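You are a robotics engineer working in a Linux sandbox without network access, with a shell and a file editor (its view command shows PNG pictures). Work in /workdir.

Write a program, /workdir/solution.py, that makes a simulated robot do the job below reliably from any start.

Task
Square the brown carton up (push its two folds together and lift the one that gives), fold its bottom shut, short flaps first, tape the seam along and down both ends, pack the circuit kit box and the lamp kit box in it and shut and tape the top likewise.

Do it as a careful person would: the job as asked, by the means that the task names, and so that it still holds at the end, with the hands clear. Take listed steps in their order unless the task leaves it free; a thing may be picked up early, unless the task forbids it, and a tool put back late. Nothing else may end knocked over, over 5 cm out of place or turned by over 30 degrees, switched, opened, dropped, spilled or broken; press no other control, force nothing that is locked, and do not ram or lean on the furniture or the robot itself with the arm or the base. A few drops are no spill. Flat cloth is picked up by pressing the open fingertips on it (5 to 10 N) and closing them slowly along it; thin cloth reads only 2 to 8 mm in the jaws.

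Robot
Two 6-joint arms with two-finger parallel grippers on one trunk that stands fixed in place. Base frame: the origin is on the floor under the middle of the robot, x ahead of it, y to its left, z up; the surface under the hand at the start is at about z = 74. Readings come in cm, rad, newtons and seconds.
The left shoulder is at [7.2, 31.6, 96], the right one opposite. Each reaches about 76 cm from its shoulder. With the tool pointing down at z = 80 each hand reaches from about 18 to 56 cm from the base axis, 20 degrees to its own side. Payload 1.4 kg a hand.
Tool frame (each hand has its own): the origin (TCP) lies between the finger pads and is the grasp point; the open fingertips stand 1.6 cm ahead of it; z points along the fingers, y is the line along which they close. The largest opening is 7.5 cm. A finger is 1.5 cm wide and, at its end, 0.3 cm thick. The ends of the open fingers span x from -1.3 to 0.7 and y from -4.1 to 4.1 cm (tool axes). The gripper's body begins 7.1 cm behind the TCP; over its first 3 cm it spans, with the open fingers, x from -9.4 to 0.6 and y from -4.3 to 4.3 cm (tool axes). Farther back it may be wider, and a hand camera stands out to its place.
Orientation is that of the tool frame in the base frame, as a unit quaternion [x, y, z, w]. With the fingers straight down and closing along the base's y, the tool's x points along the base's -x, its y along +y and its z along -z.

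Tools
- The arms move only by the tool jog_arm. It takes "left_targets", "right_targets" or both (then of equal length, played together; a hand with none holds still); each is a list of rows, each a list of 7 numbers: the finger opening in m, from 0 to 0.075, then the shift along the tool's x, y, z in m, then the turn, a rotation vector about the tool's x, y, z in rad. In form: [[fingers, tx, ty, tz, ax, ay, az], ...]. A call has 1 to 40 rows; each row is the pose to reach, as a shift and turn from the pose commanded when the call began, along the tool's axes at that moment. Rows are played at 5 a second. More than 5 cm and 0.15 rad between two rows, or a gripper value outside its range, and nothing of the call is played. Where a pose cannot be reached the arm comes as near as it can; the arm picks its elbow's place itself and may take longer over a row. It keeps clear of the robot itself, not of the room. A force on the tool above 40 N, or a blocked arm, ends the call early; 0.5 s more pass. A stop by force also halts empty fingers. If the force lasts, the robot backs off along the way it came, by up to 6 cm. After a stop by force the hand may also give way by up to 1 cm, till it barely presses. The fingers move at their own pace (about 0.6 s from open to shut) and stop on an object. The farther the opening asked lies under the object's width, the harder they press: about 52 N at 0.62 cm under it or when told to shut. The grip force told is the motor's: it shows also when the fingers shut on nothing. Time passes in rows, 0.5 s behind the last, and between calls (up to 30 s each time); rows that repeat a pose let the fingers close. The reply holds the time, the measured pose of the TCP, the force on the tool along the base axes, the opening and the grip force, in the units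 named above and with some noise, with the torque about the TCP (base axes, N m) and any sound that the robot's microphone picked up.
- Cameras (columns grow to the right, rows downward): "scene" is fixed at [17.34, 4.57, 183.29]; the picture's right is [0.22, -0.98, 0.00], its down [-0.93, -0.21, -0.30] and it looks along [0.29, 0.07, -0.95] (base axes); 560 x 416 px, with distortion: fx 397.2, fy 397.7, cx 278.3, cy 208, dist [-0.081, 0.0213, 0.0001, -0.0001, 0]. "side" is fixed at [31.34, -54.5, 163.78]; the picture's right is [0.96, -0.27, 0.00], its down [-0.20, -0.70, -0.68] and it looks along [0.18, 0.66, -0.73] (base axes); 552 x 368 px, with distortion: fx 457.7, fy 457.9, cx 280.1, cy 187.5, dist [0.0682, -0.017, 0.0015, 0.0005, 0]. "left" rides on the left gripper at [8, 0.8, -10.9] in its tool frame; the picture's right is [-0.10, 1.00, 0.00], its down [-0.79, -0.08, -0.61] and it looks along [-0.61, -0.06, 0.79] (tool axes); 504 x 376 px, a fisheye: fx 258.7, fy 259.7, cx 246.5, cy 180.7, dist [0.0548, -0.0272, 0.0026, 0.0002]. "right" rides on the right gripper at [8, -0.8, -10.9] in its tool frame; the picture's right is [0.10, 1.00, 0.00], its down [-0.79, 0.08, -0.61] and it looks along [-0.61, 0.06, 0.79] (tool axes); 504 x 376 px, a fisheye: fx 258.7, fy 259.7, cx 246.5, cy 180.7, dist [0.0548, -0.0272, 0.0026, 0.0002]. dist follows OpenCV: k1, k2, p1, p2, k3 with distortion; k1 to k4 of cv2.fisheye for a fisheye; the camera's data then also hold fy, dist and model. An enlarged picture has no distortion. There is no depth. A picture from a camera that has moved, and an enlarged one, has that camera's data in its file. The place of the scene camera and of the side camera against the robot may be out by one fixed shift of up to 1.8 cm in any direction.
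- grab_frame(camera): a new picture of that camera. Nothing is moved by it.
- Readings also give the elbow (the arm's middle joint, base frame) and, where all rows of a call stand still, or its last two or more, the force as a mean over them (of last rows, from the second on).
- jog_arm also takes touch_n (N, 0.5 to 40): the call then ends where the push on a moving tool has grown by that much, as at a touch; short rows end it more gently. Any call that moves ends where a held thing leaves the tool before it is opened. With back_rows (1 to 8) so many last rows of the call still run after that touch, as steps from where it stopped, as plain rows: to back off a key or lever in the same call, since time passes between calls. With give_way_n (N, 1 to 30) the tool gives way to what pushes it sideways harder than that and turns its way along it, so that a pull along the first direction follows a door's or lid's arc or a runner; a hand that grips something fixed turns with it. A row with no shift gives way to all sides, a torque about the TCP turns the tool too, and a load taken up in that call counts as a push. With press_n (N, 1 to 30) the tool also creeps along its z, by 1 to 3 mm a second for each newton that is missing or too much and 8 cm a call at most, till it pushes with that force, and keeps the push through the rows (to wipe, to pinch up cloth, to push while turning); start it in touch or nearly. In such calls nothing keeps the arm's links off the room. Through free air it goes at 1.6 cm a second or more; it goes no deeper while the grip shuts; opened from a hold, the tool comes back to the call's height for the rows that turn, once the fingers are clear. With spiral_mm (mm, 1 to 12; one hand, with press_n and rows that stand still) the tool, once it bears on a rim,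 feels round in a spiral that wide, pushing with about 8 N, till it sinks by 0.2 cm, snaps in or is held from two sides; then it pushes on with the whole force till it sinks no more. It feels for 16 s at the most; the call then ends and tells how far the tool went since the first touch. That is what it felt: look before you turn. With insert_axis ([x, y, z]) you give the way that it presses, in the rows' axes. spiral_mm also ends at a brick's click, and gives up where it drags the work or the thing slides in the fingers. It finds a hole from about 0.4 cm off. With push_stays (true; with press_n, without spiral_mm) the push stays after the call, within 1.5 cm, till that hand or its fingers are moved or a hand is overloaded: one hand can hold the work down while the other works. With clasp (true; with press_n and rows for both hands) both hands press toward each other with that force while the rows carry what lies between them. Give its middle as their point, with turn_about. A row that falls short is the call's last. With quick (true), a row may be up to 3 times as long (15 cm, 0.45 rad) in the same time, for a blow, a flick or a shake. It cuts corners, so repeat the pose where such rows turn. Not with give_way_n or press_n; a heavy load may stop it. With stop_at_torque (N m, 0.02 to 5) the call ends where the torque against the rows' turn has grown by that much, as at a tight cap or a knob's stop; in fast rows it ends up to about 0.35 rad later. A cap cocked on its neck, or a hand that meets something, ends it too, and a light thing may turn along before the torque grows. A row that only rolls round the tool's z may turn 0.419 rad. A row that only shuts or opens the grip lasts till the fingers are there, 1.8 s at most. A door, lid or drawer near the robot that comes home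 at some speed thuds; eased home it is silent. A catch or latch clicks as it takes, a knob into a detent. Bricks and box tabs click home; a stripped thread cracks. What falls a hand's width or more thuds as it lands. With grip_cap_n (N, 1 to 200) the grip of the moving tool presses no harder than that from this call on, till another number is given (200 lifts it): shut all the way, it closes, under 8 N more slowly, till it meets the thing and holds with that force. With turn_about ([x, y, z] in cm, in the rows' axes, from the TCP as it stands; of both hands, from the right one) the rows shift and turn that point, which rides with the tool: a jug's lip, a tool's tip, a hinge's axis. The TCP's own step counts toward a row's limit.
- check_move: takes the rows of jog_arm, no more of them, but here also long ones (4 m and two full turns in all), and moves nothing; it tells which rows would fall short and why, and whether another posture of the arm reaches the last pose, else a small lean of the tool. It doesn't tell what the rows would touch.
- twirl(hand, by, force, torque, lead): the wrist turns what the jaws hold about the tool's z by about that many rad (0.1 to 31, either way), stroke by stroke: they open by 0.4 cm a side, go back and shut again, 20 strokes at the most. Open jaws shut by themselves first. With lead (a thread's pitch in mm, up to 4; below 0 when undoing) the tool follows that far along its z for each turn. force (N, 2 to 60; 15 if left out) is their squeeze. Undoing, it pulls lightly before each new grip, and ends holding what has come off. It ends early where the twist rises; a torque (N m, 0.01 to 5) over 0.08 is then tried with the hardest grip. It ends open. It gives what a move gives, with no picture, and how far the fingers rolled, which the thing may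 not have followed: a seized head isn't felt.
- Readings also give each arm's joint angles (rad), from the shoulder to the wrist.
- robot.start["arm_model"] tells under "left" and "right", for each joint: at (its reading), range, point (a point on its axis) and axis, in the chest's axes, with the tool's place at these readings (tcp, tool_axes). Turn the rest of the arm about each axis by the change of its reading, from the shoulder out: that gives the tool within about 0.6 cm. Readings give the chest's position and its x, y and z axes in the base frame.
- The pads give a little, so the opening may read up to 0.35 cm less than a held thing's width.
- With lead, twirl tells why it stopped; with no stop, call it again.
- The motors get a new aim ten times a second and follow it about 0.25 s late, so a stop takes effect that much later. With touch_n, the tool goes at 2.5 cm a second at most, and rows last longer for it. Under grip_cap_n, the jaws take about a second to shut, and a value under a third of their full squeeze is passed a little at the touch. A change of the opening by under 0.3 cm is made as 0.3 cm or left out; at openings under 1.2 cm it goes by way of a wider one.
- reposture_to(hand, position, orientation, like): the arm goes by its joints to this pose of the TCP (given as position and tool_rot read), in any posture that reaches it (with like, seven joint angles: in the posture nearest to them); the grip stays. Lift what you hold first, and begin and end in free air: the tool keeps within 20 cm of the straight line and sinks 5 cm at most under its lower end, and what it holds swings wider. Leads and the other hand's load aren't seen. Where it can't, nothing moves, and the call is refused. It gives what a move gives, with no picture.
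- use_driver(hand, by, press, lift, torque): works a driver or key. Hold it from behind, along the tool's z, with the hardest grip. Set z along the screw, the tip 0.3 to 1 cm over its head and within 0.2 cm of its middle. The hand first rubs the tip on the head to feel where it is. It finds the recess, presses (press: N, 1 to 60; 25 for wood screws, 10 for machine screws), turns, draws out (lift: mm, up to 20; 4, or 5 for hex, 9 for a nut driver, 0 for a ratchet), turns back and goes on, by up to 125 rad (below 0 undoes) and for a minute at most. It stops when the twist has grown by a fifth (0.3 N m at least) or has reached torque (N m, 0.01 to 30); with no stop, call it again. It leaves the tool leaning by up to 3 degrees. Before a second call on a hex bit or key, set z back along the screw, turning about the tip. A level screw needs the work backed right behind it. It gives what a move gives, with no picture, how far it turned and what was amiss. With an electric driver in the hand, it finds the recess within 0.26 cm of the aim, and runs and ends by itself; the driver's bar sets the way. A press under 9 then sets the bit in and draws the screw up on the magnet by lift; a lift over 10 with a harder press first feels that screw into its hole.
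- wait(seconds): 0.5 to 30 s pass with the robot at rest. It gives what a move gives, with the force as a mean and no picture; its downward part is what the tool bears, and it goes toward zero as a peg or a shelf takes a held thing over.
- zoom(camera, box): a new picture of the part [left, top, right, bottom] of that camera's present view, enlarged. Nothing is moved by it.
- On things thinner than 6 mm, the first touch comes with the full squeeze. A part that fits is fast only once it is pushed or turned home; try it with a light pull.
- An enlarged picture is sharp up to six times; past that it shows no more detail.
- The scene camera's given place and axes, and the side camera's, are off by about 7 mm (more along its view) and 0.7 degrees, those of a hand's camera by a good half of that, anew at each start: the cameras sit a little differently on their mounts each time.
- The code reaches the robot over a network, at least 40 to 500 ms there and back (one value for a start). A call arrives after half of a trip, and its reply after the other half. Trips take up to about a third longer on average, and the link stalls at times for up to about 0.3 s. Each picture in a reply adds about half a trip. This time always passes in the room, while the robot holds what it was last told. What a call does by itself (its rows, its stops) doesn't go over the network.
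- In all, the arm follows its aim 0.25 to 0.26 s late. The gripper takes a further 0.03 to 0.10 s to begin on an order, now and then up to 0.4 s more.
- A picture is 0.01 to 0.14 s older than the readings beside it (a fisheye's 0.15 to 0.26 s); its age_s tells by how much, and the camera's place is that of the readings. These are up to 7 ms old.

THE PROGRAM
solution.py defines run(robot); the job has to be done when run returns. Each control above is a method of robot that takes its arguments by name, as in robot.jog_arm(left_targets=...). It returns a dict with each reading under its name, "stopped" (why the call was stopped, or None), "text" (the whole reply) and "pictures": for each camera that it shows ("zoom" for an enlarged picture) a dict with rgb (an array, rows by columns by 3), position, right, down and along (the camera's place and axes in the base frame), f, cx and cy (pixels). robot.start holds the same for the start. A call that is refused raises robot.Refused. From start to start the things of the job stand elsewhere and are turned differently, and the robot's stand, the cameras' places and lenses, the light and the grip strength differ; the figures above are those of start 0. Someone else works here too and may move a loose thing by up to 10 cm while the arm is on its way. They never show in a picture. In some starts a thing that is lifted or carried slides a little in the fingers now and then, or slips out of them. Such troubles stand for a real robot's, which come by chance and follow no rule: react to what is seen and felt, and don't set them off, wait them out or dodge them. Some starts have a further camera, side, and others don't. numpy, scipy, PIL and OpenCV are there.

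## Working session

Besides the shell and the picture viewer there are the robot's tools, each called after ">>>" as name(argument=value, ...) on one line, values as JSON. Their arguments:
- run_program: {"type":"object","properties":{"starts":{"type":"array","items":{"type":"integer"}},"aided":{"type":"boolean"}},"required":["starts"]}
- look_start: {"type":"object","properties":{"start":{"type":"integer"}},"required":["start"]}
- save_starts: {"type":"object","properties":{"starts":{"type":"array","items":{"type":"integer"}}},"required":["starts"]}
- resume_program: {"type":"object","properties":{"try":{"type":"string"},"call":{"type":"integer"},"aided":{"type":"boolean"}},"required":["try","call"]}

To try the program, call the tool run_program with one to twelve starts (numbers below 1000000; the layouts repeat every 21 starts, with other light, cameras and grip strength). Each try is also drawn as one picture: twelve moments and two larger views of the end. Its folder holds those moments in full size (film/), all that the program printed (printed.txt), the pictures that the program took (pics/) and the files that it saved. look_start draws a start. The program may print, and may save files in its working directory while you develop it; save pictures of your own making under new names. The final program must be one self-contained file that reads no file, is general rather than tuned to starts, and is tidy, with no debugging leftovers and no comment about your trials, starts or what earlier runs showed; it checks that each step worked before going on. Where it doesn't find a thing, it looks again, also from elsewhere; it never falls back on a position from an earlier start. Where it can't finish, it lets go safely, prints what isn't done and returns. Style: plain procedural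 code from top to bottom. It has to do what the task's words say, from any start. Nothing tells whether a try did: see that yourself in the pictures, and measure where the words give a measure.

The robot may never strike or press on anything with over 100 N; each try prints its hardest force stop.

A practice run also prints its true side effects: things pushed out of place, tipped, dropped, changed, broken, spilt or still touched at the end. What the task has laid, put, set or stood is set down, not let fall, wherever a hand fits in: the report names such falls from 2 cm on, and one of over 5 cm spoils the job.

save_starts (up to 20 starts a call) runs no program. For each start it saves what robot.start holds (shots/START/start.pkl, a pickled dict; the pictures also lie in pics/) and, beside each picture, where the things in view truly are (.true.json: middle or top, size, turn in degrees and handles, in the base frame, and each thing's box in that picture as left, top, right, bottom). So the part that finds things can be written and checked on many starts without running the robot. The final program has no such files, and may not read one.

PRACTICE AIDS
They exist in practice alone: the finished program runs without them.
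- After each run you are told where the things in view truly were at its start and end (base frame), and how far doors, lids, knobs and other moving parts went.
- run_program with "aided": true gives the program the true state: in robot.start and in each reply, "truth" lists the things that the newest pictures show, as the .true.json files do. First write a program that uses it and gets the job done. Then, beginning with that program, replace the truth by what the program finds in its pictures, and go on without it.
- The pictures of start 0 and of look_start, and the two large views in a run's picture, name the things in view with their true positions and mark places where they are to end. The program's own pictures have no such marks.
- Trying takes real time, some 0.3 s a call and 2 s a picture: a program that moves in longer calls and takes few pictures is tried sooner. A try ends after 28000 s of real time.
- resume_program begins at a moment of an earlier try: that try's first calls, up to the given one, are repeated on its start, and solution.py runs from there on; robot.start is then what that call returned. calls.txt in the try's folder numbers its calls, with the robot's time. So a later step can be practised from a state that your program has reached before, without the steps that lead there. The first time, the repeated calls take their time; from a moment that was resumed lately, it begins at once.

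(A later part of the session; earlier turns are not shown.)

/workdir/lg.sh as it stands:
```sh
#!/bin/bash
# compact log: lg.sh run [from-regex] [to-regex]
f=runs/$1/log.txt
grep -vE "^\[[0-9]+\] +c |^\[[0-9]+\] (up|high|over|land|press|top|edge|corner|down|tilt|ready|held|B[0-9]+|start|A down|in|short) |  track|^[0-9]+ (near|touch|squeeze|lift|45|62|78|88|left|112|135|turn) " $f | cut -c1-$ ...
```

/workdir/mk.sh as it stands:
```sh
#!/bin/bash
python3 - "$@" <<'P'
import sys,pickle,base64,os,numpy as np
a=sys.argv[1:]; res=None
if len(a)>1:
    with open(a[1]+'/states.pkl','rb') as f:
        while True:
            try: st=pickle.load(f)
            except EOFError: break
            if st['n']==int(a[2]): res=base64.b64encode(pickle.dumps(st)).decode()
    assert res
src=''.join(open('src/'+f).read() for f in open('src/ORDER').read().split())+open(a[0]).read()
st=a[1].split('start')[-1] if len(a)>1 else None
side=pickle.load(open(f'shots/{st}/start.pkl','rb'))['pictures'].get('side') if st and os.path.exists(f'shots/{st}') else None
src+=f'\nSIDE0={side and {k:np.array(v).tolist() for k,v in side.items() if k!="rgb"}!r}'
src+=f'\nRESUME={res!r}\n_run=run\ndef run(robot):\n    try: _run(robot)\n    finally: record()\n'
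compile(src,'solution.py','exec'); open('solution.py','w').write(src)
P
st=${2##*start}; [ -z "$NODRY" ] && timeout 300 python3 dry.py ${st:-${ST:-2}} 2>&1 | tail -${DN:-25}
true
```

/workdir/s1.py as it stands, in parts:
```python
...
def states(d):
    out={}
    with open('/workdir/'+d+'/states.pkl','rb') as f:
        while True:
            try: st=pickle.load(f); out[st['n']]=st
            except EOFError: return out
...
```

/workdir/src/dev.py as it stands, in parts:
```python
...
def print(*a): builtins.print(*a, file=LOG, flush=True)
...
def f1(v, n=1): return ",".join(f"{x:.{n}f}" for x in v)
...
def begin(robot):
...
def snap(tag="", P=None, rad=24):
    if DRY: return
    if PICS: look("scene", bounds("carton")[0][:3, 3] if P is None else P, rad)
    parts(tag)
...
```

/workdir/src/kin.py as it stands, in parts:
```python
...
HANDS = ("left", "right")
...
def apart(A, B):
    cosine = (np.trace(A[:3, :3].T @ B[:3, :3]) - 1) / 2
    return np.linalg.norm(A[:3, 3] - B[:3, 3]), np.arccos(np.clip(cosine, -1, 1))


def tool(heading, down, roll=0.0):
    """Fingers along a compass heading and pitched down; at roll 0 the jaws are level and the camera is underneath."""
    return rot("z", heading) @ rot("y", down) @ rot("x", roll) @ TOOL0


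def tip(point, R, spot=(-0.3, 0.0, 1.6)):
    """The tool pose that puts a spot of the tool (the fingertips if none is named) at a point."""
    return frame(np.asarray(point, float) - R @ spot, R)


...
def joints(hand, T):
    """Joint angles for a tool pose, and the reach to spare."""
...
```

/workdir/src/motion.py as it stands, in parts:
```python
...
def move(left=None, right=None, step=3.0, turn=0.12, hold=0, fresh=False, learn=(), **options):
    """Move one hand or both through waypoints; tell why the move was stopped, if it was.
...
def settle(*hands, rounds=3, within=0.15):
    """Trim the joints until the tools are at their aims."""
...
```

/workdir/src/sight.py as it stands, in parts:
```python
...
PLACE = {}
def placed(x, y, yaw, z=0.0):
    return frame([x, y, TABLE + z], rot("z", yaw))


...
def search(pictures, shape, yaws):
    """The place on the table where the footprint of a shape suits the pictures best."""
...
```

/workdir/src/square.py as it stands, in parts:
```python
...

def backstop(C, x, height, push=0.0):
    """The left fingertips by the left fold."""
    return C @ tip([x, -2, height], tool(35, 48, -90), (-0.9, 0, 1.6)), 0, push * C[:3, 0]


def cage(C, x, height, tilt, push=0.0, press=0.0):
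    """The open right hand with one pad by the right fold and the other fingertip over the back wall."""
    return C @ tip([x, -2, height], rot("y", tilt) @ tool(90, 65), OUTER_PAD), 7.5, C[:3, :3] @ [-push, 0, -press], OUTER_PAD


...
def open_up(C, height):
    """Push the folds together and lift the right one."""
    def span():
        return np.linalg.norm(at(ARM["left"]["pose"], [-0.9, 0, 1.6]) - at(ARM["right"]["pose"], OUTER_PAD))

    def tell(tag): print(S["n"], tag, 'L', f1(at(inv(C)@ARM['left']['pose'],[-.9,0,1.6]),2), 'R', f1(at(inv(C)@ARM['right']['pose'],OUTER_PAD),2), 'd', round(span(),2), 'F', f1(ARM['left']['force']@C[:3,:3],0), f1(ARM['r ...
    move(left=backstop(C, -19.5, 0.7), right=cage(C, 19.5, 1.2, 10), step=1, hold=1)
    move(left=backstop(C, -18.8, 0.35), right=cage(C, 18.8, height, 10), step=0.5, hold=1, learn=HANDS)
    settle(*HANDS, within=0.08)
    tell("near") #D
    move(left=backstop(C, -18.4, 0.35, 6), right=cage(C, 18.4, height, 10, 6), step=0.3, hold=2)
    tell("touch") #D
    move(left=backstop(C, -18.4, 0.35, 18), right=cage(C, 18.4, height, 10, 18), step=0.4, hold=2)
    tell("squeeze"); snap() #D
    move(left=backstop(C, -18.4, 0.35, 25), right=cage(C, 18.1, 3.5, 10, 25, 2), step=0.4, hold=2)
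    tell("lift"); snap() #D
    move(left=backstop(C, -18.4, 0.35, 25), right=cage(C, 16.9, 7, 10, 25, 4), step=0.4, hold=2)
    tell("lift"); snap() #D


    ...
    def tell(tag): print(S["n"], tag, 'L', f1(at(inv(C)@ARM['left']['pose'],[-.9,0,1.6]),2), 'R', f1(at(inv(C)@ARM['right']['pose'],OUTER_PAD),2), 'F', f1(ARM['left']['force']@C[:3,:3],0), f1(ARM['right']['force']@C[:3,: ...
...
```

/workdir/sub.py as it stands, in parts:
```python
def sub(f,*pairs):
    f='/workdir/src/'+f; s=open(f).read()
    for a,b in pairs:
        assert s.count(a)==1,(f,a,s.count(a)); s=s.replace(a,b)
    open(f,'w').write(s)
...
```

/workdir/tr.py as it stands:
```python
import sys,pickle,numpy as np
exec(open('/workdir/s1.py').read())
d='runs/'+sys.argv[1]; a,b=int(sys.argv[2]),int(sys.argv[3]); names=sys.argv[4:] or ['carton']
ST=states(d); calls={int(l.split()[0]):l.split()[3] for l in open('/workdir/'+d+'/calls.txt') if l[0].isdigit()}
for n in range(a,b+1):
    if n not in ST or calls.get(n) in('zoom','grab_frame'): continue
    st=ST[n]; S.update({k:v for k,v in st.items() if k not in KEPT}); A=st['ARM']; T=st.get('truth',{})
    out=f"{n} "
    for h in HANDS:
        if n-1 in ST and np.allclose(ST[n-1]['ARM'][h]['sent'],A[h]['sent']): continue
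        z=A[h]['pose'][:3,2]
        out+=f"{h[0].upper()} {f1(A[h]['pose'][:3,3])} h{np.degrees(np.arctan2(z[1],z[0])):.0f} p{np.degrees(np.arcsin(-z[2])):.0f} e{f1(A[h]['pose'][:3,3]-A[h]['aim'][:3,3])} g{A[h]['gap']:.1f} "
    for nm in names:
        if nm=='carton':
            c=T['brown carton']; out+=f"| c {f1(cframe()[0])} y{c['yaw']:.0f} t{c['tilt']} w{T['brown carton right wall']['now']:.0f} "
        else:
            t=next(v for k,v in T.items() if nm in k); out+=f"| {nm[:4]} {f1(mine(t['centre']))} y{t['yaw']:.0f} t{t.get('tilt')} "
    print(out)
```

```bash
cd /workdir && sed -n '1,40p' runs/086_start16/log.txt | grep -v "^\[.*\]  c " | cut -c1-130; python3 tr.py 086_start16 44 56 carton circuit | cut -c1-200
```

```text
==== [0] find the things
[39] calibrated -1.7,-0.8,0.5,-3.4,1.8,-0.9 -0.7,0.5,0.4,0.8,-1.5,-6.7 44.4,-24.9,-117.8 67.1,-10.1,-43.3 74.0,1.4,-58.2 46.3,-61.
==== [39] square the carton up
square at 44.5,-24.8,-117.7 -> 52.0,-20.0,-107.0 margin 10
drag ((-14, -9, 0), (8, 9, 0)) margin 12
[47] ** circuit kit box moved 1.0,1.1,0.0 tilt 0
[48] ** circuit kit box moved 1.6,1.7,0.0 tilt 0
[49] ** circuit kit box moved 1.5,1.4,0.0 tilt 0
61 near L -18.69,-1.78,0.47 R 18.91,-2.36,0.66 d 37.61 F -2,-3,3 -1,5,-2
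62 touch L -18.34,-1.86,0.49 R 18.56,-2.23,0.80 d 36.91 F -9,-2,4 8,-1,-3
63 squeeze L -17.86,-2.04,0.57 R 18.18,-2.24,0.82 d 36.04 F -19,-3,4 18,-1,-1
64 lift L -12.91,-4.32,2.85 R 10.54,-2.65,4.11 d 23.54 F -0,-8,2 -0,-1,-3
65 lift L -12.89,-4.32,2.86 R 9.25,-2.86,7.59 d 22.69 F -1,-6,2 -0,4,-2
66 45 L -15.17,-3.11,1.82 R 9.86,-2.54,9.93 F -0,-4,1 1,-0,-4
67 62 L -16.41,-2.64,1.14 R 8.03,-2.54,12.40 F 0,-8,2 1,1,-3
68 78 L -16.79,-2.61,0.95 R 4.95,-2.36,13.87 F 1,7,-1 3,-5,-1
69 88 L -17.17,-2.37,0.88 R 3.41,-3.98,12.97 F -0,2,1 2,-3,0
70 left L -50.54,-2.84,17.70 R 3.41,-3.98,12.97 F -0,-1,-2 1,-3,-1
71 112 L -50.50,-2.95,17.73 R -2.97,-3.86,12.18 F 1,-1,-2 4,-4,-1
72 135 L -50.51,-2.94,17.83 R -7.63,-3.82,8.82 F 0,1,-3 5,-5,0
[74] end c 50.4,-13.3,74.7 y-97 t0 wall 2 2 b(lrfb) 0 - 0 0 t(lrfb) -0 - 0 0
tube 50.2,-12.4,-97.6,81.4 0.28,1.98,0.70,8.12 0.59
square at 50.6,-13.4,-97.1 -> 52.0,-20.0,-107.0 margin 10
drag ((-14, -9, 0), (14, 9, 0)) margin 12
[83] ** circuit kit box moved 1.9,-1.0,0.0 tilt 0
[84] ** circuit kit box moved 1.9,-2.3,0.0 tilt 0
[85] ** circuit kit box moved 0.9,-1.4,0.0 tilt 0
97 near L -18.66,-1.81,0.51 R 18.70,-1.97,0.93 d 37.36 F -4,10,3 1,-0,-4
98 touch L -18.12,-1.91,0.51 R 18.65,-1.96,1.10 d 36.77 F -10,-6,5 8,4,-2
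99 squeeze L -13.84,-3.72,1.74 R 12.95,-1.83,1.78 d 26.86 F 0,-10,3 1,0,1
44 L 42.0,-7.6,76.7 h-46 p49 e-0.1,0.1,-0.0 g0.0 R 47.5,-35.5,76.7 h-8 p48 e-0.2,0.1,0.0 g0.0 | c 44.4,-25.0,74.7 y-116 t0 w2 | circ 66.9,-9.7,77.2 y-42 t0 
45 L 41.7,-7.4,75.7 h-47 p49 e-0.4,0.2,-0.3 g0.0 R 48.0,-35.6,76.2 h-8 p47 e0.3,0.0,0.2 g0.0 | c 44.7,-25.1,74.7 y-113 t0 w2 | circ 66.9,-9.7,77.2 y-42 t0 
46 L 42.7,-7.0,75.8 h-47 p48 e-0.5,-0.5,-0.2 g0.0 R 50.0,-34.9,76.2 h-9 p48 e-0.0,-0.7,0.2 g0.0 | c 46.2,-24.9,74.7 y-110 t0 w2 | circ 66.9,-9.7,77.2 y-42 t0 
47 L 44.0,-5.8,75.8 h-44 p48 e-0.2,-0.2,-0.2 g0.0 R 52.6,-33.1,76.1 h-5 p48 e0.1,-0.3,0.1 g0.0 | c 48.3,-23.4,74.7 y-108 t0 w2 | circ 67.9,-8.6,77.2 y-47 t0 
48 L 45.4,-4.6,75.8 h-41 p48 e0.0,-0.0,-0.2 g0.0 R 54.9,-31.6,76.0 h-3 p48 e0.1,-0.1,0.0 g0.0 | c 50.2,-22.0,74.7 y-105 t0 w2 | circ 69.5,-6.9,77.2 y-55 t0 
49 L 46.5,-3.4,75.8 h-38 p48 e0.0,0.1,-0.2 g0.0 R 57.1,-30.0,76.0 h-0 p48 e-0.1,-0.0,0.0 g0.0 | c 52.0,-20.5,74.7 y-103 t0 w2 | circ 71.0,-5.5,77.2 y-63 t0 
50 L 46.5,-3.4,75.8 h-38 p48 e-0.0,0.1,-0.2 g0.0 | c 52.0,-20.5,74.7 y-103 t0 w2 | circ 71.0,-5.5,77.2 y-63 t0 
51 L 46.5,-3.4,75.7 h-39 p48 e0.0,0.1,-0.3 g0.0 | c 52.0,-20.5,74.7 y-103 t0 w2 | circ 71.0,-5.5,77.2 y-63 t0 
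52 L 46.6,-3.5,80.9 h-39 p48 e0.1,0.1,-0.3 g0.0 R 57.5,-29.9,81.0 h-0 p48 e0.3,0.0,-0.1 g0.0 | c 51.3,-19.9,74.7 y-105 t0 w2 | circ 71.0,-5.5,77.2 y-63 t0 
53 L 24.2,47.8,99.1 h4 p85 e0.2,-0.2,0.1 g0.0 R 24.1,-48.1,98.8 h-2 p85 e0.1,-0.1,-0.2 g0.0 | c 51.3,-19.9,74.7 y-105 t0 w2 | circ 71.0,-5.5,77.2 y-63 t0 
55 L 53.7,0.7,78.1 h-70 p49 e0.0,0.1,-0.1 g0.0 R 44.9,-35.6,80.4 h5 p63 e-0.2,-0.2,0.0 g7.5 | c 51.3,-19.9,74.7 y-105 t0 w2 | circ 71.0,-5.5,77.2 y-63 t0 
```

View /workdir/runs/086_start16/film.png

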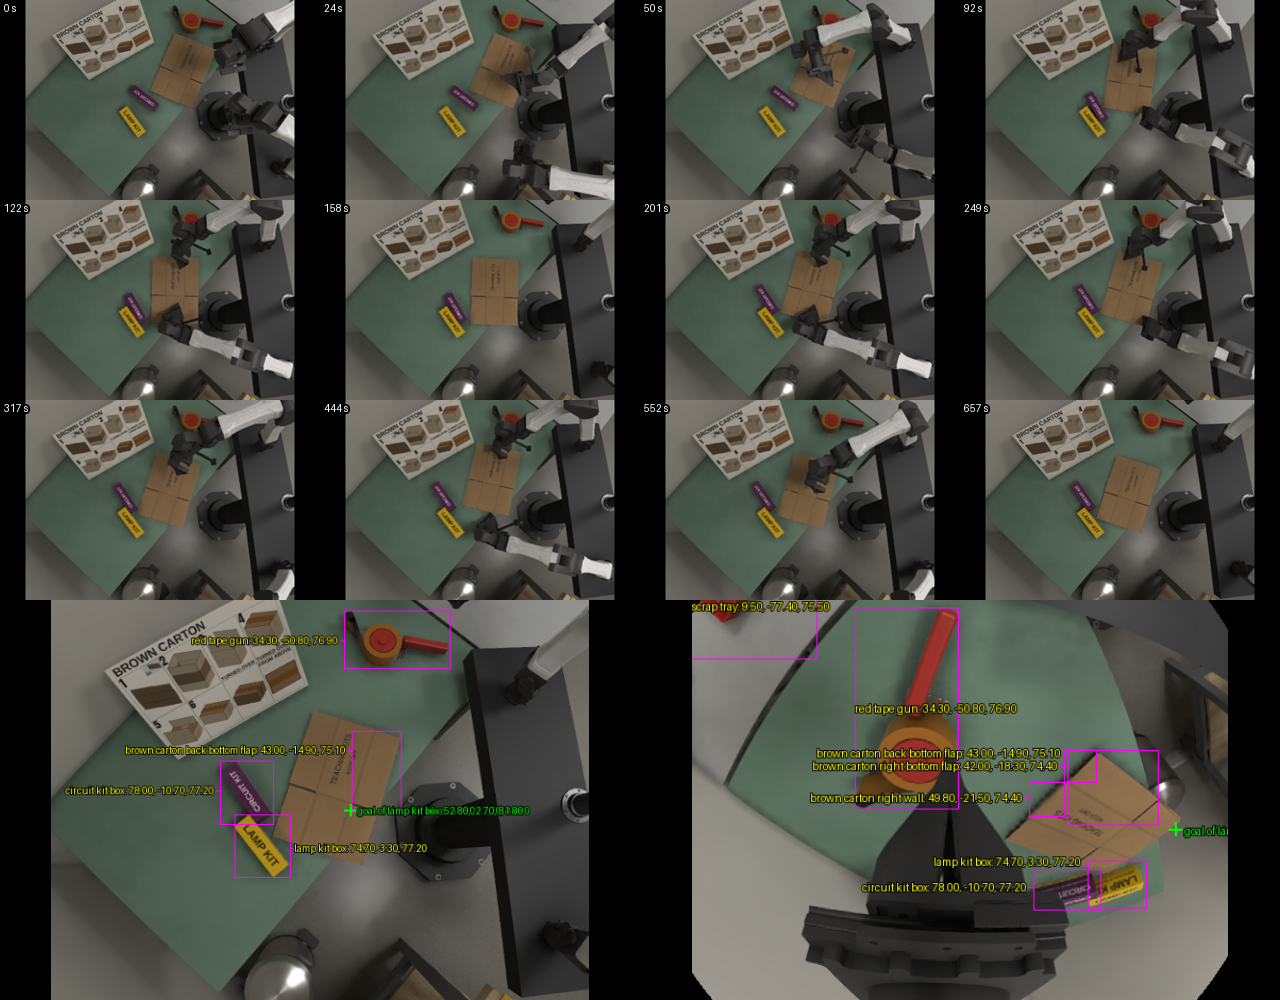

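```bash
cd /workdir && cat > squeezes.py <<'E'
import glob,re,sys
for d in sorted([x for a in sys.argv[1:] for x in glob.glob(f'runs/{a}_start*')],key=lambda d:(d[5:8],int(d.split('start')[1]))):
    L=open(d+'/log.txt').read().split('\n'); out=''
    for i,l in enumerate(L):
        m=re.match(r'(\d+) (near|touch|squeeze|lift) L (\S+) R (\S+) d (\S+) F (\S+) (\S+)',l)
        if m:
            a,b=[list(map(float,m.group(k).split(','))) for k in (3,4)]
            w=re.search(r'wall (\S+)',L[i+1]); w=w.group(1) if w and m.group(2) in('squeeze','lift') else ''
            if m.group(2)=='near': out=f"{d[5:].replace('_start','_'):7s}{m.group(1):>4s} "; k=0
            k+=1
            if k in (2,3,4): out+=f"| {a[0]:.1f},{a[2]:.2f} {b[0]:.1f},{b[2]:.2f} w{w} "
            if k==5: print(out,'w'+w)
E
python3 squeezes.py 084 086
```

```text
084_6    60 | -18.4,0.51 18.8,0.98 w | -18.0,0.66 18.4,1.01 w2 | -17.9,0.68 18.1,3.34 w2  w28
084_8    78 | -18.3,0.52 19.0,0.88 w | -18.1,0.61 18.5,0.96 w- | -18.3,0.59 19.1,3.44 w-  w-
084_9    74 | -18.3,0.47 18.8,0.84 w | -18.0,0.53 18.5,0.99 w2 | -17.8,0.55 18.0,3.59 w12  w28
084_10   48 | -18.3,0.54 18.8,0.91 w | -18.0,0.59 18.4,0.91 w2 | -17.8,0.70 18.0,3.18 w2  w27
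084_11   61 | -18.4,0.48 18.8,0.90 w | -15.1,1.65 11.9,2.37 w- | -13.8,2.35 9.0,5.94 w-  w-
084_11   94 | -18.4,0.46 18.8,0.91 w | -15.1,1.61 11.8,2.44 w- | -13.9,2.33 9.0,6.05 w-  w-
084_11  130 | -18.5,0.52 18.8,0.74 w | -18.2,0.53 18.4,0.78 w- | -17.9,0.58 17.9,3.27 w-  w-
084_13   63 | -18.4,0.46 18.9,0.90 w | -18.1,0.51 18.6,0.91 w- | -17.9,0.58 18.2,3.31 w-  w-
086_0    59 | -18.4,0.45 18.8,0.89 w | -18.1,0.49 18.4,0.94 w2 | -18.0,0.54 17.9,3.24 w11  w27
086_1    72 | -16.6,3.40 16.7,0.67 w | -14.2,4.82 12.4,0.82 w2 | -13.3,5.35 9.4,3.33 w2  w2
086_1   114 | -18.5,0.38 18.8,0.95 w | -18.1,0.45 18.4,0.89 w2 | -17.9,0.53 17.8,3.16 w11  w27
086_7    75 | -18.3,0.48 18.7,0.84 w | -17.9,0.56 18.3,0.98 w2 | -17.7,0.60 17.8,3.44 w12  w27
086_8    78 | -18.4,0.51 19.1,0.92 w | -18.1,0.63 18.6,0.96 w- | -18.4,0.59 19.3,3.50 w-  w-
086_12   75 | -18.3,0.49 18.8,0.99 w | -17.8,0.51 18.5,1.00 w2 | -17.6,0.64 18.1,3.33 w11  w26
086_14   61 | -18.2,0.49 18.7,0.95 w | -17.7,0.56 18.5,1.01 w- | -17.4,0.68 18.0,3.52 w-  w-
086_15   63 | -18.3,0.48 19.0,0.93 w | -17.9,0.54 18.7,0.96 w2 | -17.8,0.57 18.4,3.18 w2  w2
086_15  102 | -18.3,0.54 19.0,0.88 w | -18.0,0.61 18.6,0.93 w2 | -17.7,0.64 18.4,3.19 w2  w26
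086_16   61 | -18.3,0.49 18.6,0.80 w | -17.9,0.57 18.2,0.82 w2 | -12.9,2.85 10.5,4.11 w2  w2
086_16   97 | -18.1,0.51 18.6,1.10 w | -13.8,1.74 12.9,1.78 w2 | -12.3,2.47 10.6,4.63 w2  w2
086_16  133 | -18.3,0.51 18.6,0.70 w | -17.8,0.51 18.2,0.73 w2 | -12.7,2.51 10.6,4.33 w2  w2
086_16  168 | -18.2,0.48 18.6,1.31 w | -14.2,2.25 13.1,1.82 w2 | -12.7,2.87 10.8,4.51 w2  w2
086_16  203 | -18.2,0.53 18.6,0.75 w | -14.3,1.86 13.3,1.34 w2 | -12.6,2.55 10.7,4.23 w2  w2
086_16  241 | -18.2,0.48 18.6,1.01 w | -17.7,0.48 18.3,1.01 w2 | -12.5,2.83 10.8,4.19 w2  w2
086_16  277 | -17.3,0.73 17.5,0.73 w | -14.6,1.59 13.3,1.29 w2 | -12.8,2.35 10.9,4.20 w2  w2
086_17   63 | -18.5,0.38 18.7,0.93 w | -18.0,0.46 18.4,0.99 w3 | -17.7,0.48 18.0,3.37 w12  w26
086_18   61 | -18.4,0.55 19.1,0.90 w | -17.9,0.57 18.7,1.00 w2 | -18.3,0.64 19.3,2.80 w2  w2
086_18  101 | -18.3,0.51 19.1,0.98 w | -17.8,0.49 18.9,1.04 w2 | -18.2,0.60 19.5,3.32 w2  w2
086_18  143 | -18.6,0.32 18.9,1.20 w | -18.2,0.39 18.6,1.33 w3 | -18.5,0.34 19.0,3.54 w7  w28
086_19   96 | -18.3,0.53 18.8,0.96 w | -18.0,0.64 18.4,1.04 w- | -17.8,0.69 18.0,3.60 w-  w-
086_19  152 | -18.3,0.52 18.8,0.90 w | -17.9,0.62 18.5,0.89 w- | -17.8,0.65 17.9,3.53 w-  w-
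086_20   59 | -18.3,0.50 18.7,1.04 w | -15.5,1.67 12.4,1.89 w2 | -14.5,2.22 9.8,4.62 w2  w2
086_20   94 | -18.3,0.55 18.7,0.86 w | -15.6,1.89 12.3,1.75 w2 | -14.4,2.52 9.8,4.95 w2  w2
086_20  143 | -18.4,0.44 18.7,1.09 w | -18.2,0.50 18.3,1.15 w2 | -18.0,0.54 17.8,3.49 w2  w2
086_20  169 | -18.2,0.47 18.9,0.80 w | -18.0,0.54 18.5,0.81 w2 | -17.8,0.58 17.9,3.39 w12  w28
```

```bash
cd /workdir && cat sub.py && cat > /tmp/ed.py <<'E'
exec(open('/workdir/sub.py').read())
sub('square.py',
('''def backstop(C, x, height, push=0.0):
    """The left fingertips by the left fold."""
    return C @ tip([x, -2, height], tool(35, 48, -90), (-0.9, 0, 1.6)), 0, push * C[:3, 0]
''','''def backstop(C, x, height, push=0.0, press=0.0):
    """The left fingertips by the left fold."""
    return C @ tip([x, -2, height], tool(35, 48, -90), (-0.9, 0, 1.6)), 0, C[:3, :3] @ [push, 0, -press]
'''),
('''    move(left=backstop(C, -18.8, 0.35), right=cage(C, 18.8, height, 10), step=0.5, hold=1, learn=HANDS)
    settle(*HANDS, within=0.08)
    tell("near") #D
    move(left=backstop(C, -18.4, 0.35, 6), right=cage(C, 18.4, height, 10, 6), step=0.3, hold=2)
    tell("touch") #D
    move(left=backstop(C, -18.4, 0.35, 18), right=cage(C, 18.4, height, 10, 18), step=0.4, hold=2)
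    tell("squeeze"); snap() #D
    move(left=backstop(C, -18.4, 0.35, 25), right=cage(C, 18.1, 3.5, 10, 25, 2), step=0.4, hold=2)
    tell("lift"); snap() #D
    move(left=backstop(C, -18.4, 0.35, 25), right=cage(C, 16.9, 7, 10, 25, 4), step=0.4, hold=2)
''','''    move(left=backstop(C, -19.1, 0.35), right=cage(C, 18.8, height, 10), step=0.5, hold=1, learn=HANDS)
    settle(*HANDS, within=0.08)
    tell("near") #D
    move(left=[backstop(C, -19, 0.2, 0, 7), backstop(C, -18.4, 0.2, 8, 7)], right=[cage(C, 18.8, height, 10), cage(C, 18.4, height, 10, 6)], step=0.3, hold=2)
    tell("touch") #D
    move(left=backstop(C, -18.4, 0.2, 18, 7), right=cage(C, 18.4, height, 10, 18), step=0.4, hold=2)
    tell("squeeze"); snap() #D
    move(left=backstop(C, -18.4, 0.2, 25, 7), right=cage(C, 18.1, 3.5, 10, 25, 2), step=0.4, hold=2)
    tell("lift"); snap() #D
    move(left=backstop(C, -18.4, 0.2, 25, 5), right=cage(C, 16.9, 7, 10, 25, 4), step=0.4, hold=2)
'''))
E
python3 /tmp/ed.py; cat > e62.py <<'E'
def run(robot):
    begin(robot)
    open_up(placed(*PLACE["carton"]), 0.9)
E
sed -n '55,58p' runs/086_start16/calls.txt; sed -n '55,58p' runs/086_start18/calls.txt; sed -n '53,56p' runs/086_start20/calls.txt; NODRY=1 ./mk.sh e62.py runs/086_start16 56
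```

```text
def sub(f,*pairs):
    f='/workdir/src/'+f; s=open(f).read()
    for a,b in pairs:
        assert s.count(a)==1,(f,a,s.count(a)); s=s.replace(a,b)
    open(f,'w').write(s)
def swap(f,start,end,text):
    f='/workdir/src/'+f; s=open(f).read(); a=s.index(start); b=s.index(end,a+1) if end else len(s)
    open(f,'w').write(s[:a]+text+s[b:])
55 107.5 s jog_arm
56 107.7 s zoom
57 109.5 s jog_arm
58 111.1 s jog_arm
55 90.7 s jog_arm
56 90.8 s zoom
57 92.2 s jog_arm
58 93.6 s jog_arm
53 98.2 s jog_arm
54 98.4 s zoom
55 100.1 s jog_arm
56 101.7 s jog_arm
```

>>> resume_program(try="086_start16", call=56, aided=true)

```text
start 16: the program ran to its end; ended at 126 s after 9 calls; force stops 0; side effects: carton is still touched; carton right is still touched; picture: runs/090_start16/film.png
truly, at the start (base frame, cm): circuit kit box middle [67.2, -8.7, 77.2], turned -42.0 degrees; brown carton inside top [44.1, -15.2, 81.8], turned -117.0 degrees; lamp kit box middle [73.8, 2.8, 77.2], turned 123.0 degrees; brown carton back bottom flap middle [33.3, -26.5, 75.1], turned to 0.0 degrees (shut 90.0, open 0.0); brown carton right bottom flap middle [32.1, -29.8, 74.4], turned to -0.0 degrees (shut 90.0, open 0.0); brown carton front bottom flap middle [40.2, -13.1, 74.2], turned to 0.0 degrees (shut 90.0, open 0.0); brown carton left bottom flap middle [42.2, -10.2, 74.8], turned to 0.0 degrees (shut 90.0, open 0.0); brown carton back wall middle [41.2, -30.5, 75.1], turned to 178.0 degrees (shut 90.0, open 0.0); brown carton right wall middle [39.6, -33.7, 74.4], turned to 2.0 degrees (shut 90.0, open 0.0); brown carton left wall middle [49.7, -14.1, 74.8], turned to 2.0 degrees (shut 90.0, open 0.0); brown carton back top flap middle [49.1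, -34.6, 75.1], turned to 0.0 degrees (shut 90.0, open 0.0); brown carton front top flap middle [56.0, -21.3, 74.2], turned to 0.0 degrees (shut 90.0, open 0.0); brown carton left top flap middle [57.2, -18.0, 74.8], turned to 0.0 degrees (shut 90.0, open 0.0); red tape gun middle [34.3, -50.8, 76.9], turned -15.0 degrees
truly, at the end (base frame, cm): brown carton middle [52.8, -12.2, 74.2], turned -98.0 degrees; circuit kit box middle [71.3, -4.5, 77.2], turned -63.0 degrees; brown carton inside top [48.4, -11.6, 81.8], turned -98.0 degrees; lamp kit box middle [73.8, 2.8, 77.2], turned 123.0 degrees; brown carton right wall middle [50.5, -29.5, 78.1], turned to 31.6 degrees (shut 90.0, open 0.0); brown carton back wall middle [51.1, -24.9, 82.4], turned to 148.4 degrees (shut 90.0, open 0.0); brown carton left wall middle [53.5, -7.5, 78.5], turned to 31.6 degrees (shut 90.0, open 0.0); brown carton right bottom flap middle [42.1, -28.4, 78.1], turned to -0.0 degrees (shut 90.0, open 0.0); brown carton back bottom flap middle [42.3, -23.7, 82.4], turned to 0.0 degrees (shut 90.0, open 0.0); brown carton left bottom flap middle [45.0, -6.4, 78.4], turned to 0.3 degrees (shut 90.0, open 0.0); brown carton left top flap middle [61.9, -8.6, 78.5], turned to 0.0 degrees (shut 90.0, open 0.0); brown carton back top flap middle [59.9, -26.0, 82.4], turned to 0.5 degrees (shut 90.0, open 0.0); brown carton front bottom flap middle [44.0, -11.0, 74.2], turned to 0.0 degrees (shut 90.0, open 0.0); brown carton front top flap middle [61.6, -13.4, 74.2], turned to 0.3 degrees (shut 90.0, open 0.0); red tape gun middle [34.3, -50.8, 76.9], turned -15.0 degrees; carton leaflet middle [82.8, -40.1, 87.3], turned -153.0 degrees
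truly, parts that move: brown carton back bottom flap turns from 90 (shut) to 0 (open) degrees: 0 at the start, 0 to 0 on the way, 0 at the end; brown carton right bottom flap turns from 90 (shut) to 0 (open) degrees: -0 at the start, -0 to -0 on the way, -0 at the end; brown carton front bottom flap turns from 90 (shut) to 0 (open) degrees: 0 at the start, 0 to 0 on the way, 0 at the end; brown carton left bottom flap turns from 90 (shut) to 0 (open) degrees: 0 at the start, 0 to 0.4 on the way, 0.3 at the end; brown carton back wall turns from 90 (shut) to 0 (open) degrees: 178 at the start, 148.4 to 178 on the way, 148.4 at the end; brown carton right wall turns from 90 (shut) to 0 (open) degrees: 2 at the start, 2 to 31.6 on the way, 31.6 at the end; brown carton left wall turns from 90 (shut) to 0 (open) degrees: 2 at the start, 2 to 31.6 on the way, 31.6 at the end; brown carton back top flap turns from 90 (shut) to 0 (open) degrees: 0 at the start, 0 to 0.6 on the way, 0.5 at the end
```

```bash
cd /workdir && cat $(ls -d runs/* | tail -1)/log.txt | cut -c1-110
```

```text
61 near L -19.12,-1.76,0.42 R 18.80,-2.05,0.82 d 37.92 F -1,-5,2 -0,2,0
62 touch L -18.17,-2.58,-0.11 R 18.85,-1.95,0.90 d 37.04 F -8,3,5 8,-2,-1
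63 squeeze L -17.77,-2.62,-0.11 R 18.43,-1.91,0.94 d 36.22 F -17,-6,8 19,-1,-1
[63]  c 51.0,-20.5,74.8 y-103 t0 wall 3 3 b(lrfb) 0 -0 0 0 t(lrfb) 0 - 0 0
64 lift L -17.41,-2.84,-0.06 R 17.79,-1.00,3.75 d 35.45 F -25,-5,8 25,3,1
[64]  c 51.4,-20.3,76.2 y-101 t0 wall 14 14 b(lrfb) 0 -0 0 0 t(lrfb) 0 - 0 0
65 lift L -17.27,-3.01,-0.02 R 16.24,-0.02,7.83 d 34.54 F -23,-11,9 22,1,8
[65]  c 51.7,-19.6,78.3 y-98 t0 wall 32 32 b(lrfb) 0 -0 0 0 t(lrfb) 0 - 0 0
```

```bash
cd /workdir && grep -hE "\*\*|!!" runs/086_start{0,8,20}/log.txt | cut -c1-90; python3 tr.py 086_start0 68 70 circuit | cut -c1-150; python3 tr.py 086_start20 179 180 circuit | cut -c1-150;  python3 tr.py 086_start8 112 118 carton circuit | cut -c1-190
```

```text
[70] ** circuit kit box moved 0.7,2.5,0.0 tilt 0
[65] ** circuit kit box moved -1.8,-1.2,-0.1 tilt 0
[66] ** circuit kit box moved -1.5,-0.4,0.0 tilt 0
[69] ** circuit kit box moved -1.4,-0.4,0.0 tilt 0
!! [73] right margin 42.8 clear -0.0 [22. 48. 81. 27.  9.  1.]
[98] ** circuit kit box moved -1.0,-0.4,0.0 tilt 0
[116] ** circuit kit box moved -13.5,-4.2,-17.7 tilt 135
[117] ** circuit kit box moved -4.5,-2.0,-52.5 tilt 91
[155] ** brown carton moved -1.4,20.0,-12.0 tilt 0
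!! [167] right margin -22.7 clear 11.1 [ 53.  62.  14.  54.  13. 140.]
!! [168] right margin -25.1 clear 15.2 [ 51.  63.  14.  55.  16. 143.]
!! [169] right margin -25.1 clear 15.2 [ 51.  63.  14.  55.  16. 143.]
!! [170] right margin -25.1 clear 15.2 [ 51.  63.  14.  55.  16. 143.]
!! [171] right margin -25.7 clear 15.3 [ 52.  63.  14.  55.  15. 143.]
!! [172] right margin -25.7 clear 15.3 [ 52.  63.  14.  55.  15. 143.]
!! [173] right margin -25.7 clear 15.3 [ 52.  63.  14.  55.  15. 143.]
!! [174] right margin -25.7 clear 15.3 [ 52.  63.  14.  55.  15. 143.]
!! [175] right margin -25.7 clear 15.3 [ 52.  63.  14.  55.  15. 143.]
!! [176] right margin -25.7 clear 15.4 [ 52.  63.  14.  55.  15. 143.]
!! [177] right margin -25.1 clear 15.8 [ 53.  62.  14.  56.  14. 143.]
!! [178] right margin -24.3 clear 16.1 [ 54.  60.  14.  56.  12. 142.]
!! [180] right margin -32.1 clear 16.4 [ 61.  47.  29.  51.  -4. 150.]
!! [181] right margin -32.6 clear 20.8 [ 65.  41.  42.  44.  -8. 150.]
!! [183] right margin -32.6 clear 21.2 [ 65.  41.  42.  44.  -8. 150.]
!! [185] right margin -32.6 clear 21.2 [ 65.  41.  42.  44.  -8. 150.]
!! [187] right margin -32.6 clear 21.2 [ 65.  41.  42.  44.  -8. 150.]
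!! [189] right margin -32.6 clear 21.2 [ 65.  40.  43.  43.  -8. 150.]
!! [190] right margin -33.7 clear 21.3 [ 68.  37.  52.  38. -11. 151.]
!! [191] left margin -15.0 clear 12.5 [ 60.  26.  49. 103.  -4.  59.]
!! [192] left margin -17.9 clear 7.8 [ 50.  30.  71. 106. -36.  42.]
!! [194] right margin -33.7 clear 17.9 [ 68.  37.  53.  37. -11. 151.]
!! [196] right margin -33.1 clear 16.5 [ 78.  33.  62.  30. -24. 151.]
!! [198] right margin -32.4 clear 15.9 [ 93.  34.  65.  27. -38. 150.]
!! [200] left margin -11.4 clear 7.0 [ 46.  25.  83.  99. -42.  36.]
!! [200] hands 1.6
!! [201] hands -0.8
!! [202] hands 2.4
[77] ** lamp kit box moved 9.1,-3.8,0.0 tilt 0
!! [110] left margin 45.7 clear -0.5 [ 17.  38. 118.  11. -42. -25.]
!! [111] left margin 46.3 clear -0.1 [ 15.  40. 119.   5. -41. -27.]
!! [116] left margin 36.4 clear -0.7 [ 49.  22.  98.  51. -44. -16.]
[180] ** circuit kit box moved -0.1,1.5,0.0 tilt 0
[373] ** circuit kit box slid in hand -0.0,0.0,-1.3 tilt 4
[376] ** circuit kit box moved 3.8,-0.8,12.5 tilt 22
[377] ** circuit kit box moved -25.3,47.6,4.3 tilt 15
[379] ** brown carton moved -2.4,-3.9,-0.1 tilt 90
[388] ** circuit kit box moved 8.7,-6.3,3.0 tilt 3
[391] ** circuit kit box moved 3.1,-12.8,0.2 tilt 3
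[394] ** circuit kit box moved -2.1,-9.2,-0.1 tilt 3
[397] ** circuit kit box moved -9.1,28.5,-3.4 tilt 13
68 L 39.6,43.8,92.9 h-24 p48 e-0.0,0.3,-0.3 g0.0 | circ 63.6,25.7,77.2 y-12 t0 
69 R 43.7,9.0,89.3 h48 p62 e-1.6,1.8,-0.4 g7.5 | circ 63.7,26.2,77.2 y-15 t0 
70 R 44.1,13.3,87.3 h42 p61 e-0.8,1.1,0.9 g7.5 | circ 64.3,28.2,77.2 y-28 t0 
179 R 43.8,9.9,89.0 h45 p61 e-1.0,1.5,-0.7 g7.4 | circ 59.7,29.6,77.2 y9 t0 
180 R 43.6,12.8,86.8 h34 p62 e-0.5,-0.5,0.4 g7.5 | circ 59.6,30.8,77.2 y2 t0 
112 R 50.6,1.6,99.3 h24 p49 e-0.2,0.0,0.1 g7.5 | c 46.6,11.8,86.6 y-116 t90 w87 | circ 36.7,-8.9,77.2 y-59 t0 
113 R 51.1,2.3,94.8 h23 p49 e-0.2,-0.2,0.2 g7.5 | c 46.6,11.8,86.6 y-116 t90 w87 | circ 36.7,-8.9,77.2 y-59 t0 
114 R 49.2,3.7,93.5 h12 p34 e0.3,-0.0,0.4 g0.4 | c 46.7,11.8,86.7 y-116 t89 w89 | circ 36.7,-8.9,77.2 y-59 t0 
115 L 58.8,48.0,100.5 h-44 p43 e0.2,0.1,0.2 g0.0 | c 47.0,12.0,86.9 y-118 t89 w89 | circ 36.7,-8.9,77.2 y-59 t0 
116 R 36.0,-15.3,93.6 h-44 p32 e0.8,0.1,0.5 g0.4 | c 41.5,-8.2,87.2 y-173 t90 w89 | circ 23.2,-13.1,59.5 y-93 t135 
117 R 35.3,-15.6,93.1 h-49 p30 e0.1,-0.3,0.2 g0.4 | c 40.8,-8.9,86.6 y-175 t90 w88 | circ 18.7,-15.1,7.0 y-88 t91 
118 R 35.0,-15.4,93.1 h-49 p30 e-0.1,-0.1,0.2 g0.4 | c 40.6,-8.7,86.8 y-175 t90 w88 | circ 18.7,-15.1,7.0 y-88 t91 
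```

```bash
cd /workdir && ./lg.sh 086_start8 | head -24; cat map.py | head -30; cat all.sh dry.py
```

```text
==== [0] find the things
[39] calibrated -0.6,0.7,-0.4,-1.3,0.8,-0.1 -0.5,0.6,-0.1,-1.3,1.1,1.3 55.3,12.2,-24.7 44.3,34.7,-5.6 50.8,45.3,-23.2 67.6,-27.3,-5.9
==== [39] square the carton up
square at 55.3,12.3,-24.7 -> 46.0,6.0,-79.0 margin 8
shift circuit kit box left 44.3,34.7,-5.6 -> 42.0,-6.0,-45.0 margin 18 h 2.5 p 85
  locate ['purple'] 5.00,5.00,15.00 0.0
  confirm circuit kit box None 0.06,0.38,0.39
[47] gripped L 38.9,35.7,77.8 e0.1,0.1,-0.1/0 F-6,-1,-0 g4.7 
[48] carried L 38.0,-2.1,79.3 e-0.1,0.1,0.2/0 F-6,7,-2 g4.7 
drag ((-14, -9, 20), (0, 3, 0)) margin 2
[65] ** circuit kit box moved -1.8,-1.2,-0.1 tilt 0
[66] ** circuit kit box moved -1.5,-0.4,0.0 tilt 0
[69] ** circuit kit box moved -1.4,-0.4,0.0 tilt 0
!! [73] right margin 42.8 clear -0.0 [22. 48. 81. 27.  9.  1.]
[81] STOP stopped in row 11 (right hand): the arm was blocked (hand on something outside); the commanded pose is now the measured one
[91] end c 45.0,15.0,81.8 y-65 t0 wall - 89 b(lrfb) 0 -0 1 0 t(lrfb) 0 - 0 0
resync left -0.8,-1.7,2.0
resync right 0.6,-0.0,-1.1
tube 44.8,15.6,-65.2,88.0 0.10,0.11,0.54,0.72 0.96
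==== [95] stand it bottom up
fold at 47.0,12.0,-115.0 margin 11.0
[97] at flap R 37.8,8.0,90.2 e-0.0,0.1,0.9/2 F-3,-2,2 g4.0 
[98] ** circuit kit box moved -1.0,-0.4,0.0 tilt 0
[98] pinch R 38.0,8.0,95.4 e0.1,0.0,0.1/1 F0,1,-4 g0.3 
exec(open('/workdir/s1.py').read())
import sys
L=pickle.load(open('/workdir/layouts.pkl','rb')); ims=[]
for i in map(int,sys.argv[1:]):
    im=np.clip(np.dstack([L[i]['room']>0]*3)*[90,140,90],0,255).astype(np.uint8); im=cv2.resize(im,None,fx=2.5,fy=2.5,interpolation=cv2.INTER_NEAREST)
    px=lambda p:np.rint(5*(np.array(p)[...,:2]-GRID[0,0])[...,::-1]).astype(np.int32)
    for n,p in L[i]['places'].items():
        for c,f in moved(SHAPES[n],p):
            for q in f: cv2.fillConvexPoly(im,px(q),{'card':(90,140,190),'purple':(160,40,140),'yellow':(0,220,240),'red':(0,0,220),'orange':(0,130,255)}[c])
    for h in HANDS:
        for r in (50,65): cv2.circle(im,tuple(px(BASE[h]).tolist()),r*5,(255,255,255),1)
    ims.append(im[::-1,::-1])
cv2.imwrite('/workdir/v/a.jpg',np.vstack(ims))
#!/bin/bash
export OMP_NUM_THREADS=1
one() { python3 dry.py $1 2>&1 | python3 -c "
import sys,re
o=[]
for l in sys.stdin:
    l=l.strip(); l=re.sub(r'\.\d+(?=[, ]|$)','',l) if not l.startswith('!!') else l
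    l=re.sub(r'\[\(.*','',l).replace(' margin ',' m').replace(' kit box','').replace('square at','sq').replace('tape at','T').replace('fold at','F').replace('gun pitch','g').replace('dry ok, calls to','ok')
    o.append(l[:70])
print('== $1',' | '.join(o)[:${W:-900}])"; }
export -f one
printf '%s\n' ${@:-$(seq 0 20)} | xargs -P2 -I{} bash -c 'one {}'
import runpy,numpy as np,pickle,json,glob,os,sys,builtins
d='/tmp/dry'+sys.argv[1]; os.makedirs(d,exist_ok=True); os.chdir(d); open('log.txt','w').close(); open('states.pkl','w').close()
os.environ["DRY"]=sys.argv[1]; g={}; exec(open('/workdir/solution.py').read(),g)
st=sys.argv[1]
start=pickle.load(open(f'/workdir/shots/{st}/start.pkl','rb'))
start['truth']=[t for f in glob.glob(f'/workdir/shots/{st}/pics/*.true.json') for t in json.load(open(f))['things']]
class Fake:
    class Refused(Exception): pass
    def __getattr__(s,n):
        def f(**k):
            out={}
            for h,a in g['ARM'].items():
                T=a['sent']; grip=k[h+'_targets'][-1][0]*100 if h+'_targets' in k else a['grip']
                if h+'_targets' in k:
                    rows=np.array([[0]*7]+k[h+'_targets']); Ds=[g['twist'](np.r_[r[1:4]*100,r[4:]]) for r in rows]; T=T@Ds[-1]
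                    for A,B in zip(Ds,Ds[1:]):
                        d,an=g['apart'](A,B)
                        if d>5 or an>.15: builtins.print('!! row too long',g['S']['n'],h,round(d,1),round(an,2))
                out.update({h+'_position':T[:3,3],h+'_tool_rot':g['Rotation'].from_matrix(T[:3,:3]).as_quat(),h+'_finger_gap':grip if grip>.1 or not g['S'].get('width') else g['S']['width']})
            return {**out,**{k:v for k,v in start.items() if 'joint' in k or 'force' in k},'stopped':None,'text':'','pictures':{**start['pictures'],'zoom':start['pictures']['scene']}}
        return f
r=Fake(); r.start=start
g['print']=lambda *a: builtins.print(*a) if str(a[0]).startswith(('!!','Stopped')) or 'margin' in map(str,a) else None
g['run'](r); builtins.print('dry ok, calls to',g['S']['n'])
```

```bash
cd /workdir && for d in runs/08[46]_start*; do grep -E "^[0-9]+ (squeeze|lift) L|^tube" $d/log.txt | sed -E 's/.*(squeeze|lift) L .* d ([0-9.]+) F.*/\2/; s/^tube [^,]*,[^,]*,[^,]*,([^ ]*) .* ([0-9.]+)$/=\1(\2);/' | tr '\n' ' ' | sed "s|^|${d#runs/} |; s/_start/_/" | cut -c1-130; echo; done | grep -v "^$" | grep -v 086_16; sed -n '/^7[0-9] near/,/end c/p' runs/086_start8/log.txt | grep -v "\]  c" | cut -c1-120
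```

```text
084_10 36.43 35.88 35.0 =88.9(0.98); 
084_11 27.09 23.34 22.72 =4.1(0.85); 27.01 23.47 22.86 =4.2(0.87); 36.54 35.94 35.17 =88.7(0.96); 
084_13 36.67 36.15 35.42 =90.9(1.0); 
084_6 36.49 36.03 35.09 =88.6(0.9); 
084_8 36.66 37.54 35.59 =88.3(0.96); 
084_9 36.46 35.87 35.08 =87.9(0.81); 
086_0 36.57 36.04 35.21 =90.8(1.0); 
086_1 26.95 22.9 21.61 =74.5(0.41); 36.47 35.83 34.96 =89.8(0.98); 
086_12 36.32 35.77 35.03 =88.6(1.0); 
086_14 36.17 35.48 34.73 =87.3(0.85); 
086_15 36.61 36.22 36.14 =76.0(0.41); 36.67 36.22 35.44 =80.5(0.95); =93.5(1.0); 
086_17 36.41 35.75 35.06 =86.8(1.0); 
086_18 36.67 37.74 28.77 =85.3(0.48); 36.7 37.82 30.29 =86.7(0.48); 36.81 37.64 35.98 =85.0(0.94); 
086_19 36.45 35.93 35.76 =8.0(1.0); 36.44 35.8 34.99 =90.1(0.98); 
086_20 27.95 24.45 23.58 =6.3(0.87); 27.97 24.48 23.65 =26.2(0.81); =7.4(0.83); 36.49 35.99 35.83 =7.8(0.85); 36.46 35.79 34.93 =9
086_7 36.24 35.61 34.87 =88.3(0.98); 
086_8 36.67 37.74 35.65 =88.0(0.96); 
78 near L -18.74,-1.79,0.51 R 19.26,-1.74,0.91 d 38.0 F -2,-1,6 5,4,1
79 touch L -18.35,-1.80,0.51 R 19.05,-1.70,0.92 d 37.41 F -20,-4,14 14,6,2
80 squeeze L -18.11,-1.84,0.63 R 18.56,-1.57,0.96 d 36.67 F -28,-1,8 24,-3,0
[81] STOP stopped in row 11 (right hand): the arm was blocked (hand on something outside); the commanded pose is now the
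81 lift L -18.36,-1.69,0.59 R 19.26,-1.37,3.50 d 37.74 F -8,-1,3 4,2,0
82 lift L -18.46,-1.70,0.63 R 16.48,-1.02,7.68 d 35.65 F -19,-0,8 22,4,9
83 45 L -18.96,-1.50,0.48 R 14.44,-0.88,10.54 F -9,-3,12 15,-0,9
84 62 L -19.47,-0.98,0.17 R 9.84,-0.79,13.60 F -9,-3,6 9,-1,10
85 78 L -19.58,-0.94,0.11 R 4.91,-1.12,15.14 F -3,-3,11 3,-2,5
86 88 L -19.62,-0.88,0.14 R 1.81,-1.58,14.83 F -2,-4,3 1,-1,11
87 left L -38.93,-0.11,19.20 R 1.55,-1.58,14.76 F 1,0,-3 -0,2,13
88 112 L -38.89,-0.43,19.08 R -3.96,-3.54,13.10 F 1,0,-3 4,-9,-0
89 135 L -38.89,-0.41,19.11 R -8.34,-3.35,10.77 F 1,-0,-3 7,-6,16
[91] end c 45.0,15.0,81.8 y-65 t0 wall - 89 b(lrfb) 0 -0 1 0 t(lrfb) 0 - 0 0
```

```bash
cd /workdir && cat > /tmp/t.py <<'E'
import re
exec(open('/workdir/s1.py').read())
for d in ['086_start8','086_start18','086_start0','086_start7','086_start14','086_start15','086_start12','086_start17']:
    L=open('/workdir/runs/'+d+'/log.txt').read(); ST=states('runs/'+d)
    n=int(re.search(r'(\d+) squeeze',L).group(1)); out=d[9:]+' '
    for k in (n,n+1,n+2):
        for h in ('right',):
            a=ST[k]['ARM'][h]; dd,an=apart(a['sent'],a['read']); out+=f"| {dd:.1f} {np.degrees(an):.0f} q{f1(np.degrees(joints(h,a['sent'])[0]-a['q']),0)} "
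    print(out, 'q',f1(np.degrees(ST[n]['ARM']['right']['q']),0))
E
python3 /tmp/t.py; grep -h STOP runs/08[346]_start*/log.txt | grep blocked | cut -c1-60 | head
```

```text
8 | 7.5 19 q2,0,0,1,18,6 | 0.0 0 q0,0,0,0,0,0 | 7.6 22 q2,1,0,2,20,7  q 24,51,82,22,7,2
18 | 10.1 24 q1,-0,-2,-18,6,6 | 0.0 0 q0,0,0,0,0,0 | 5.7 13 q0,-1,-1,-10,4,4  q 41,18,137,4,-20,70
0 | 6.6 18 q2,-0,-0,-5,16,6 | 8.6 23 q2,-1,-0,-6,20,7 | 8.3 22 q2,0,-1,-5,20,8  q 21,38,105,9,1,20
7 | 5.8 15 q2,-0,-0,-4,14,5 | 7.7 21 q2,-0,-0,-4,19,7 | 7.7 21 q2,0,-0,-4,18,8  q 15,37,106,7,1,13
14 | 5.4 15 q1,-0,-0,-7,12,4 | 7.2 20 q1,-0,-1,-8,17,6 | 7.1 20 q1,-0,-0,-8,16,7  q 2,15,145,-7,-3,22
15 | 7.1 18 q1,-0,-0,-8,14,6 | 9.3 24 q2,-1,-1,-10,19,7 | 9.7 25 q2,-0,-1,-12,20,9  q 22,34,113,6,-3,26
12 | 6.7 17 q1,-0,-1,-10,12,5 | 8.9 22 q1,-1,-1,-13,16,6 | 8.6 22 q1,-0,-1,-13,16,8  q 24,29,120,4,-4,33
17 | 6.7 17 q1,-0,-1,-9,13,5 | 8.7 23 q1,-0,-1,-12,17,7 | 8.6 23 q1,-0,-1,-12,17,8  q 10,25,129,1,-5,31
[409] STOP stopped in row 3 (left hand): the arm was blocked
[220] STOP stopped in row 6 (right hand): the arm was blocke
[81] STOP stopped in row 11 (right hand): the arm was blocke
[64] STOP stopped in row 10 (right hand): the arm was blocke
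[104] STOP stopped in row 12 (right hand): the arm was block
[146] STOP stopped in row 12 (right hand): the arm was block
[103] STOP stopped in row 8 (right hand): the arm was blocke
[104] STOP stopped in row 21 (right hand): the arm was block
[151] STOP stopped in row 8 (right hand): the arm was blocke
[81] STOP stopped in row 11 (right hand): the arm was blocke
```

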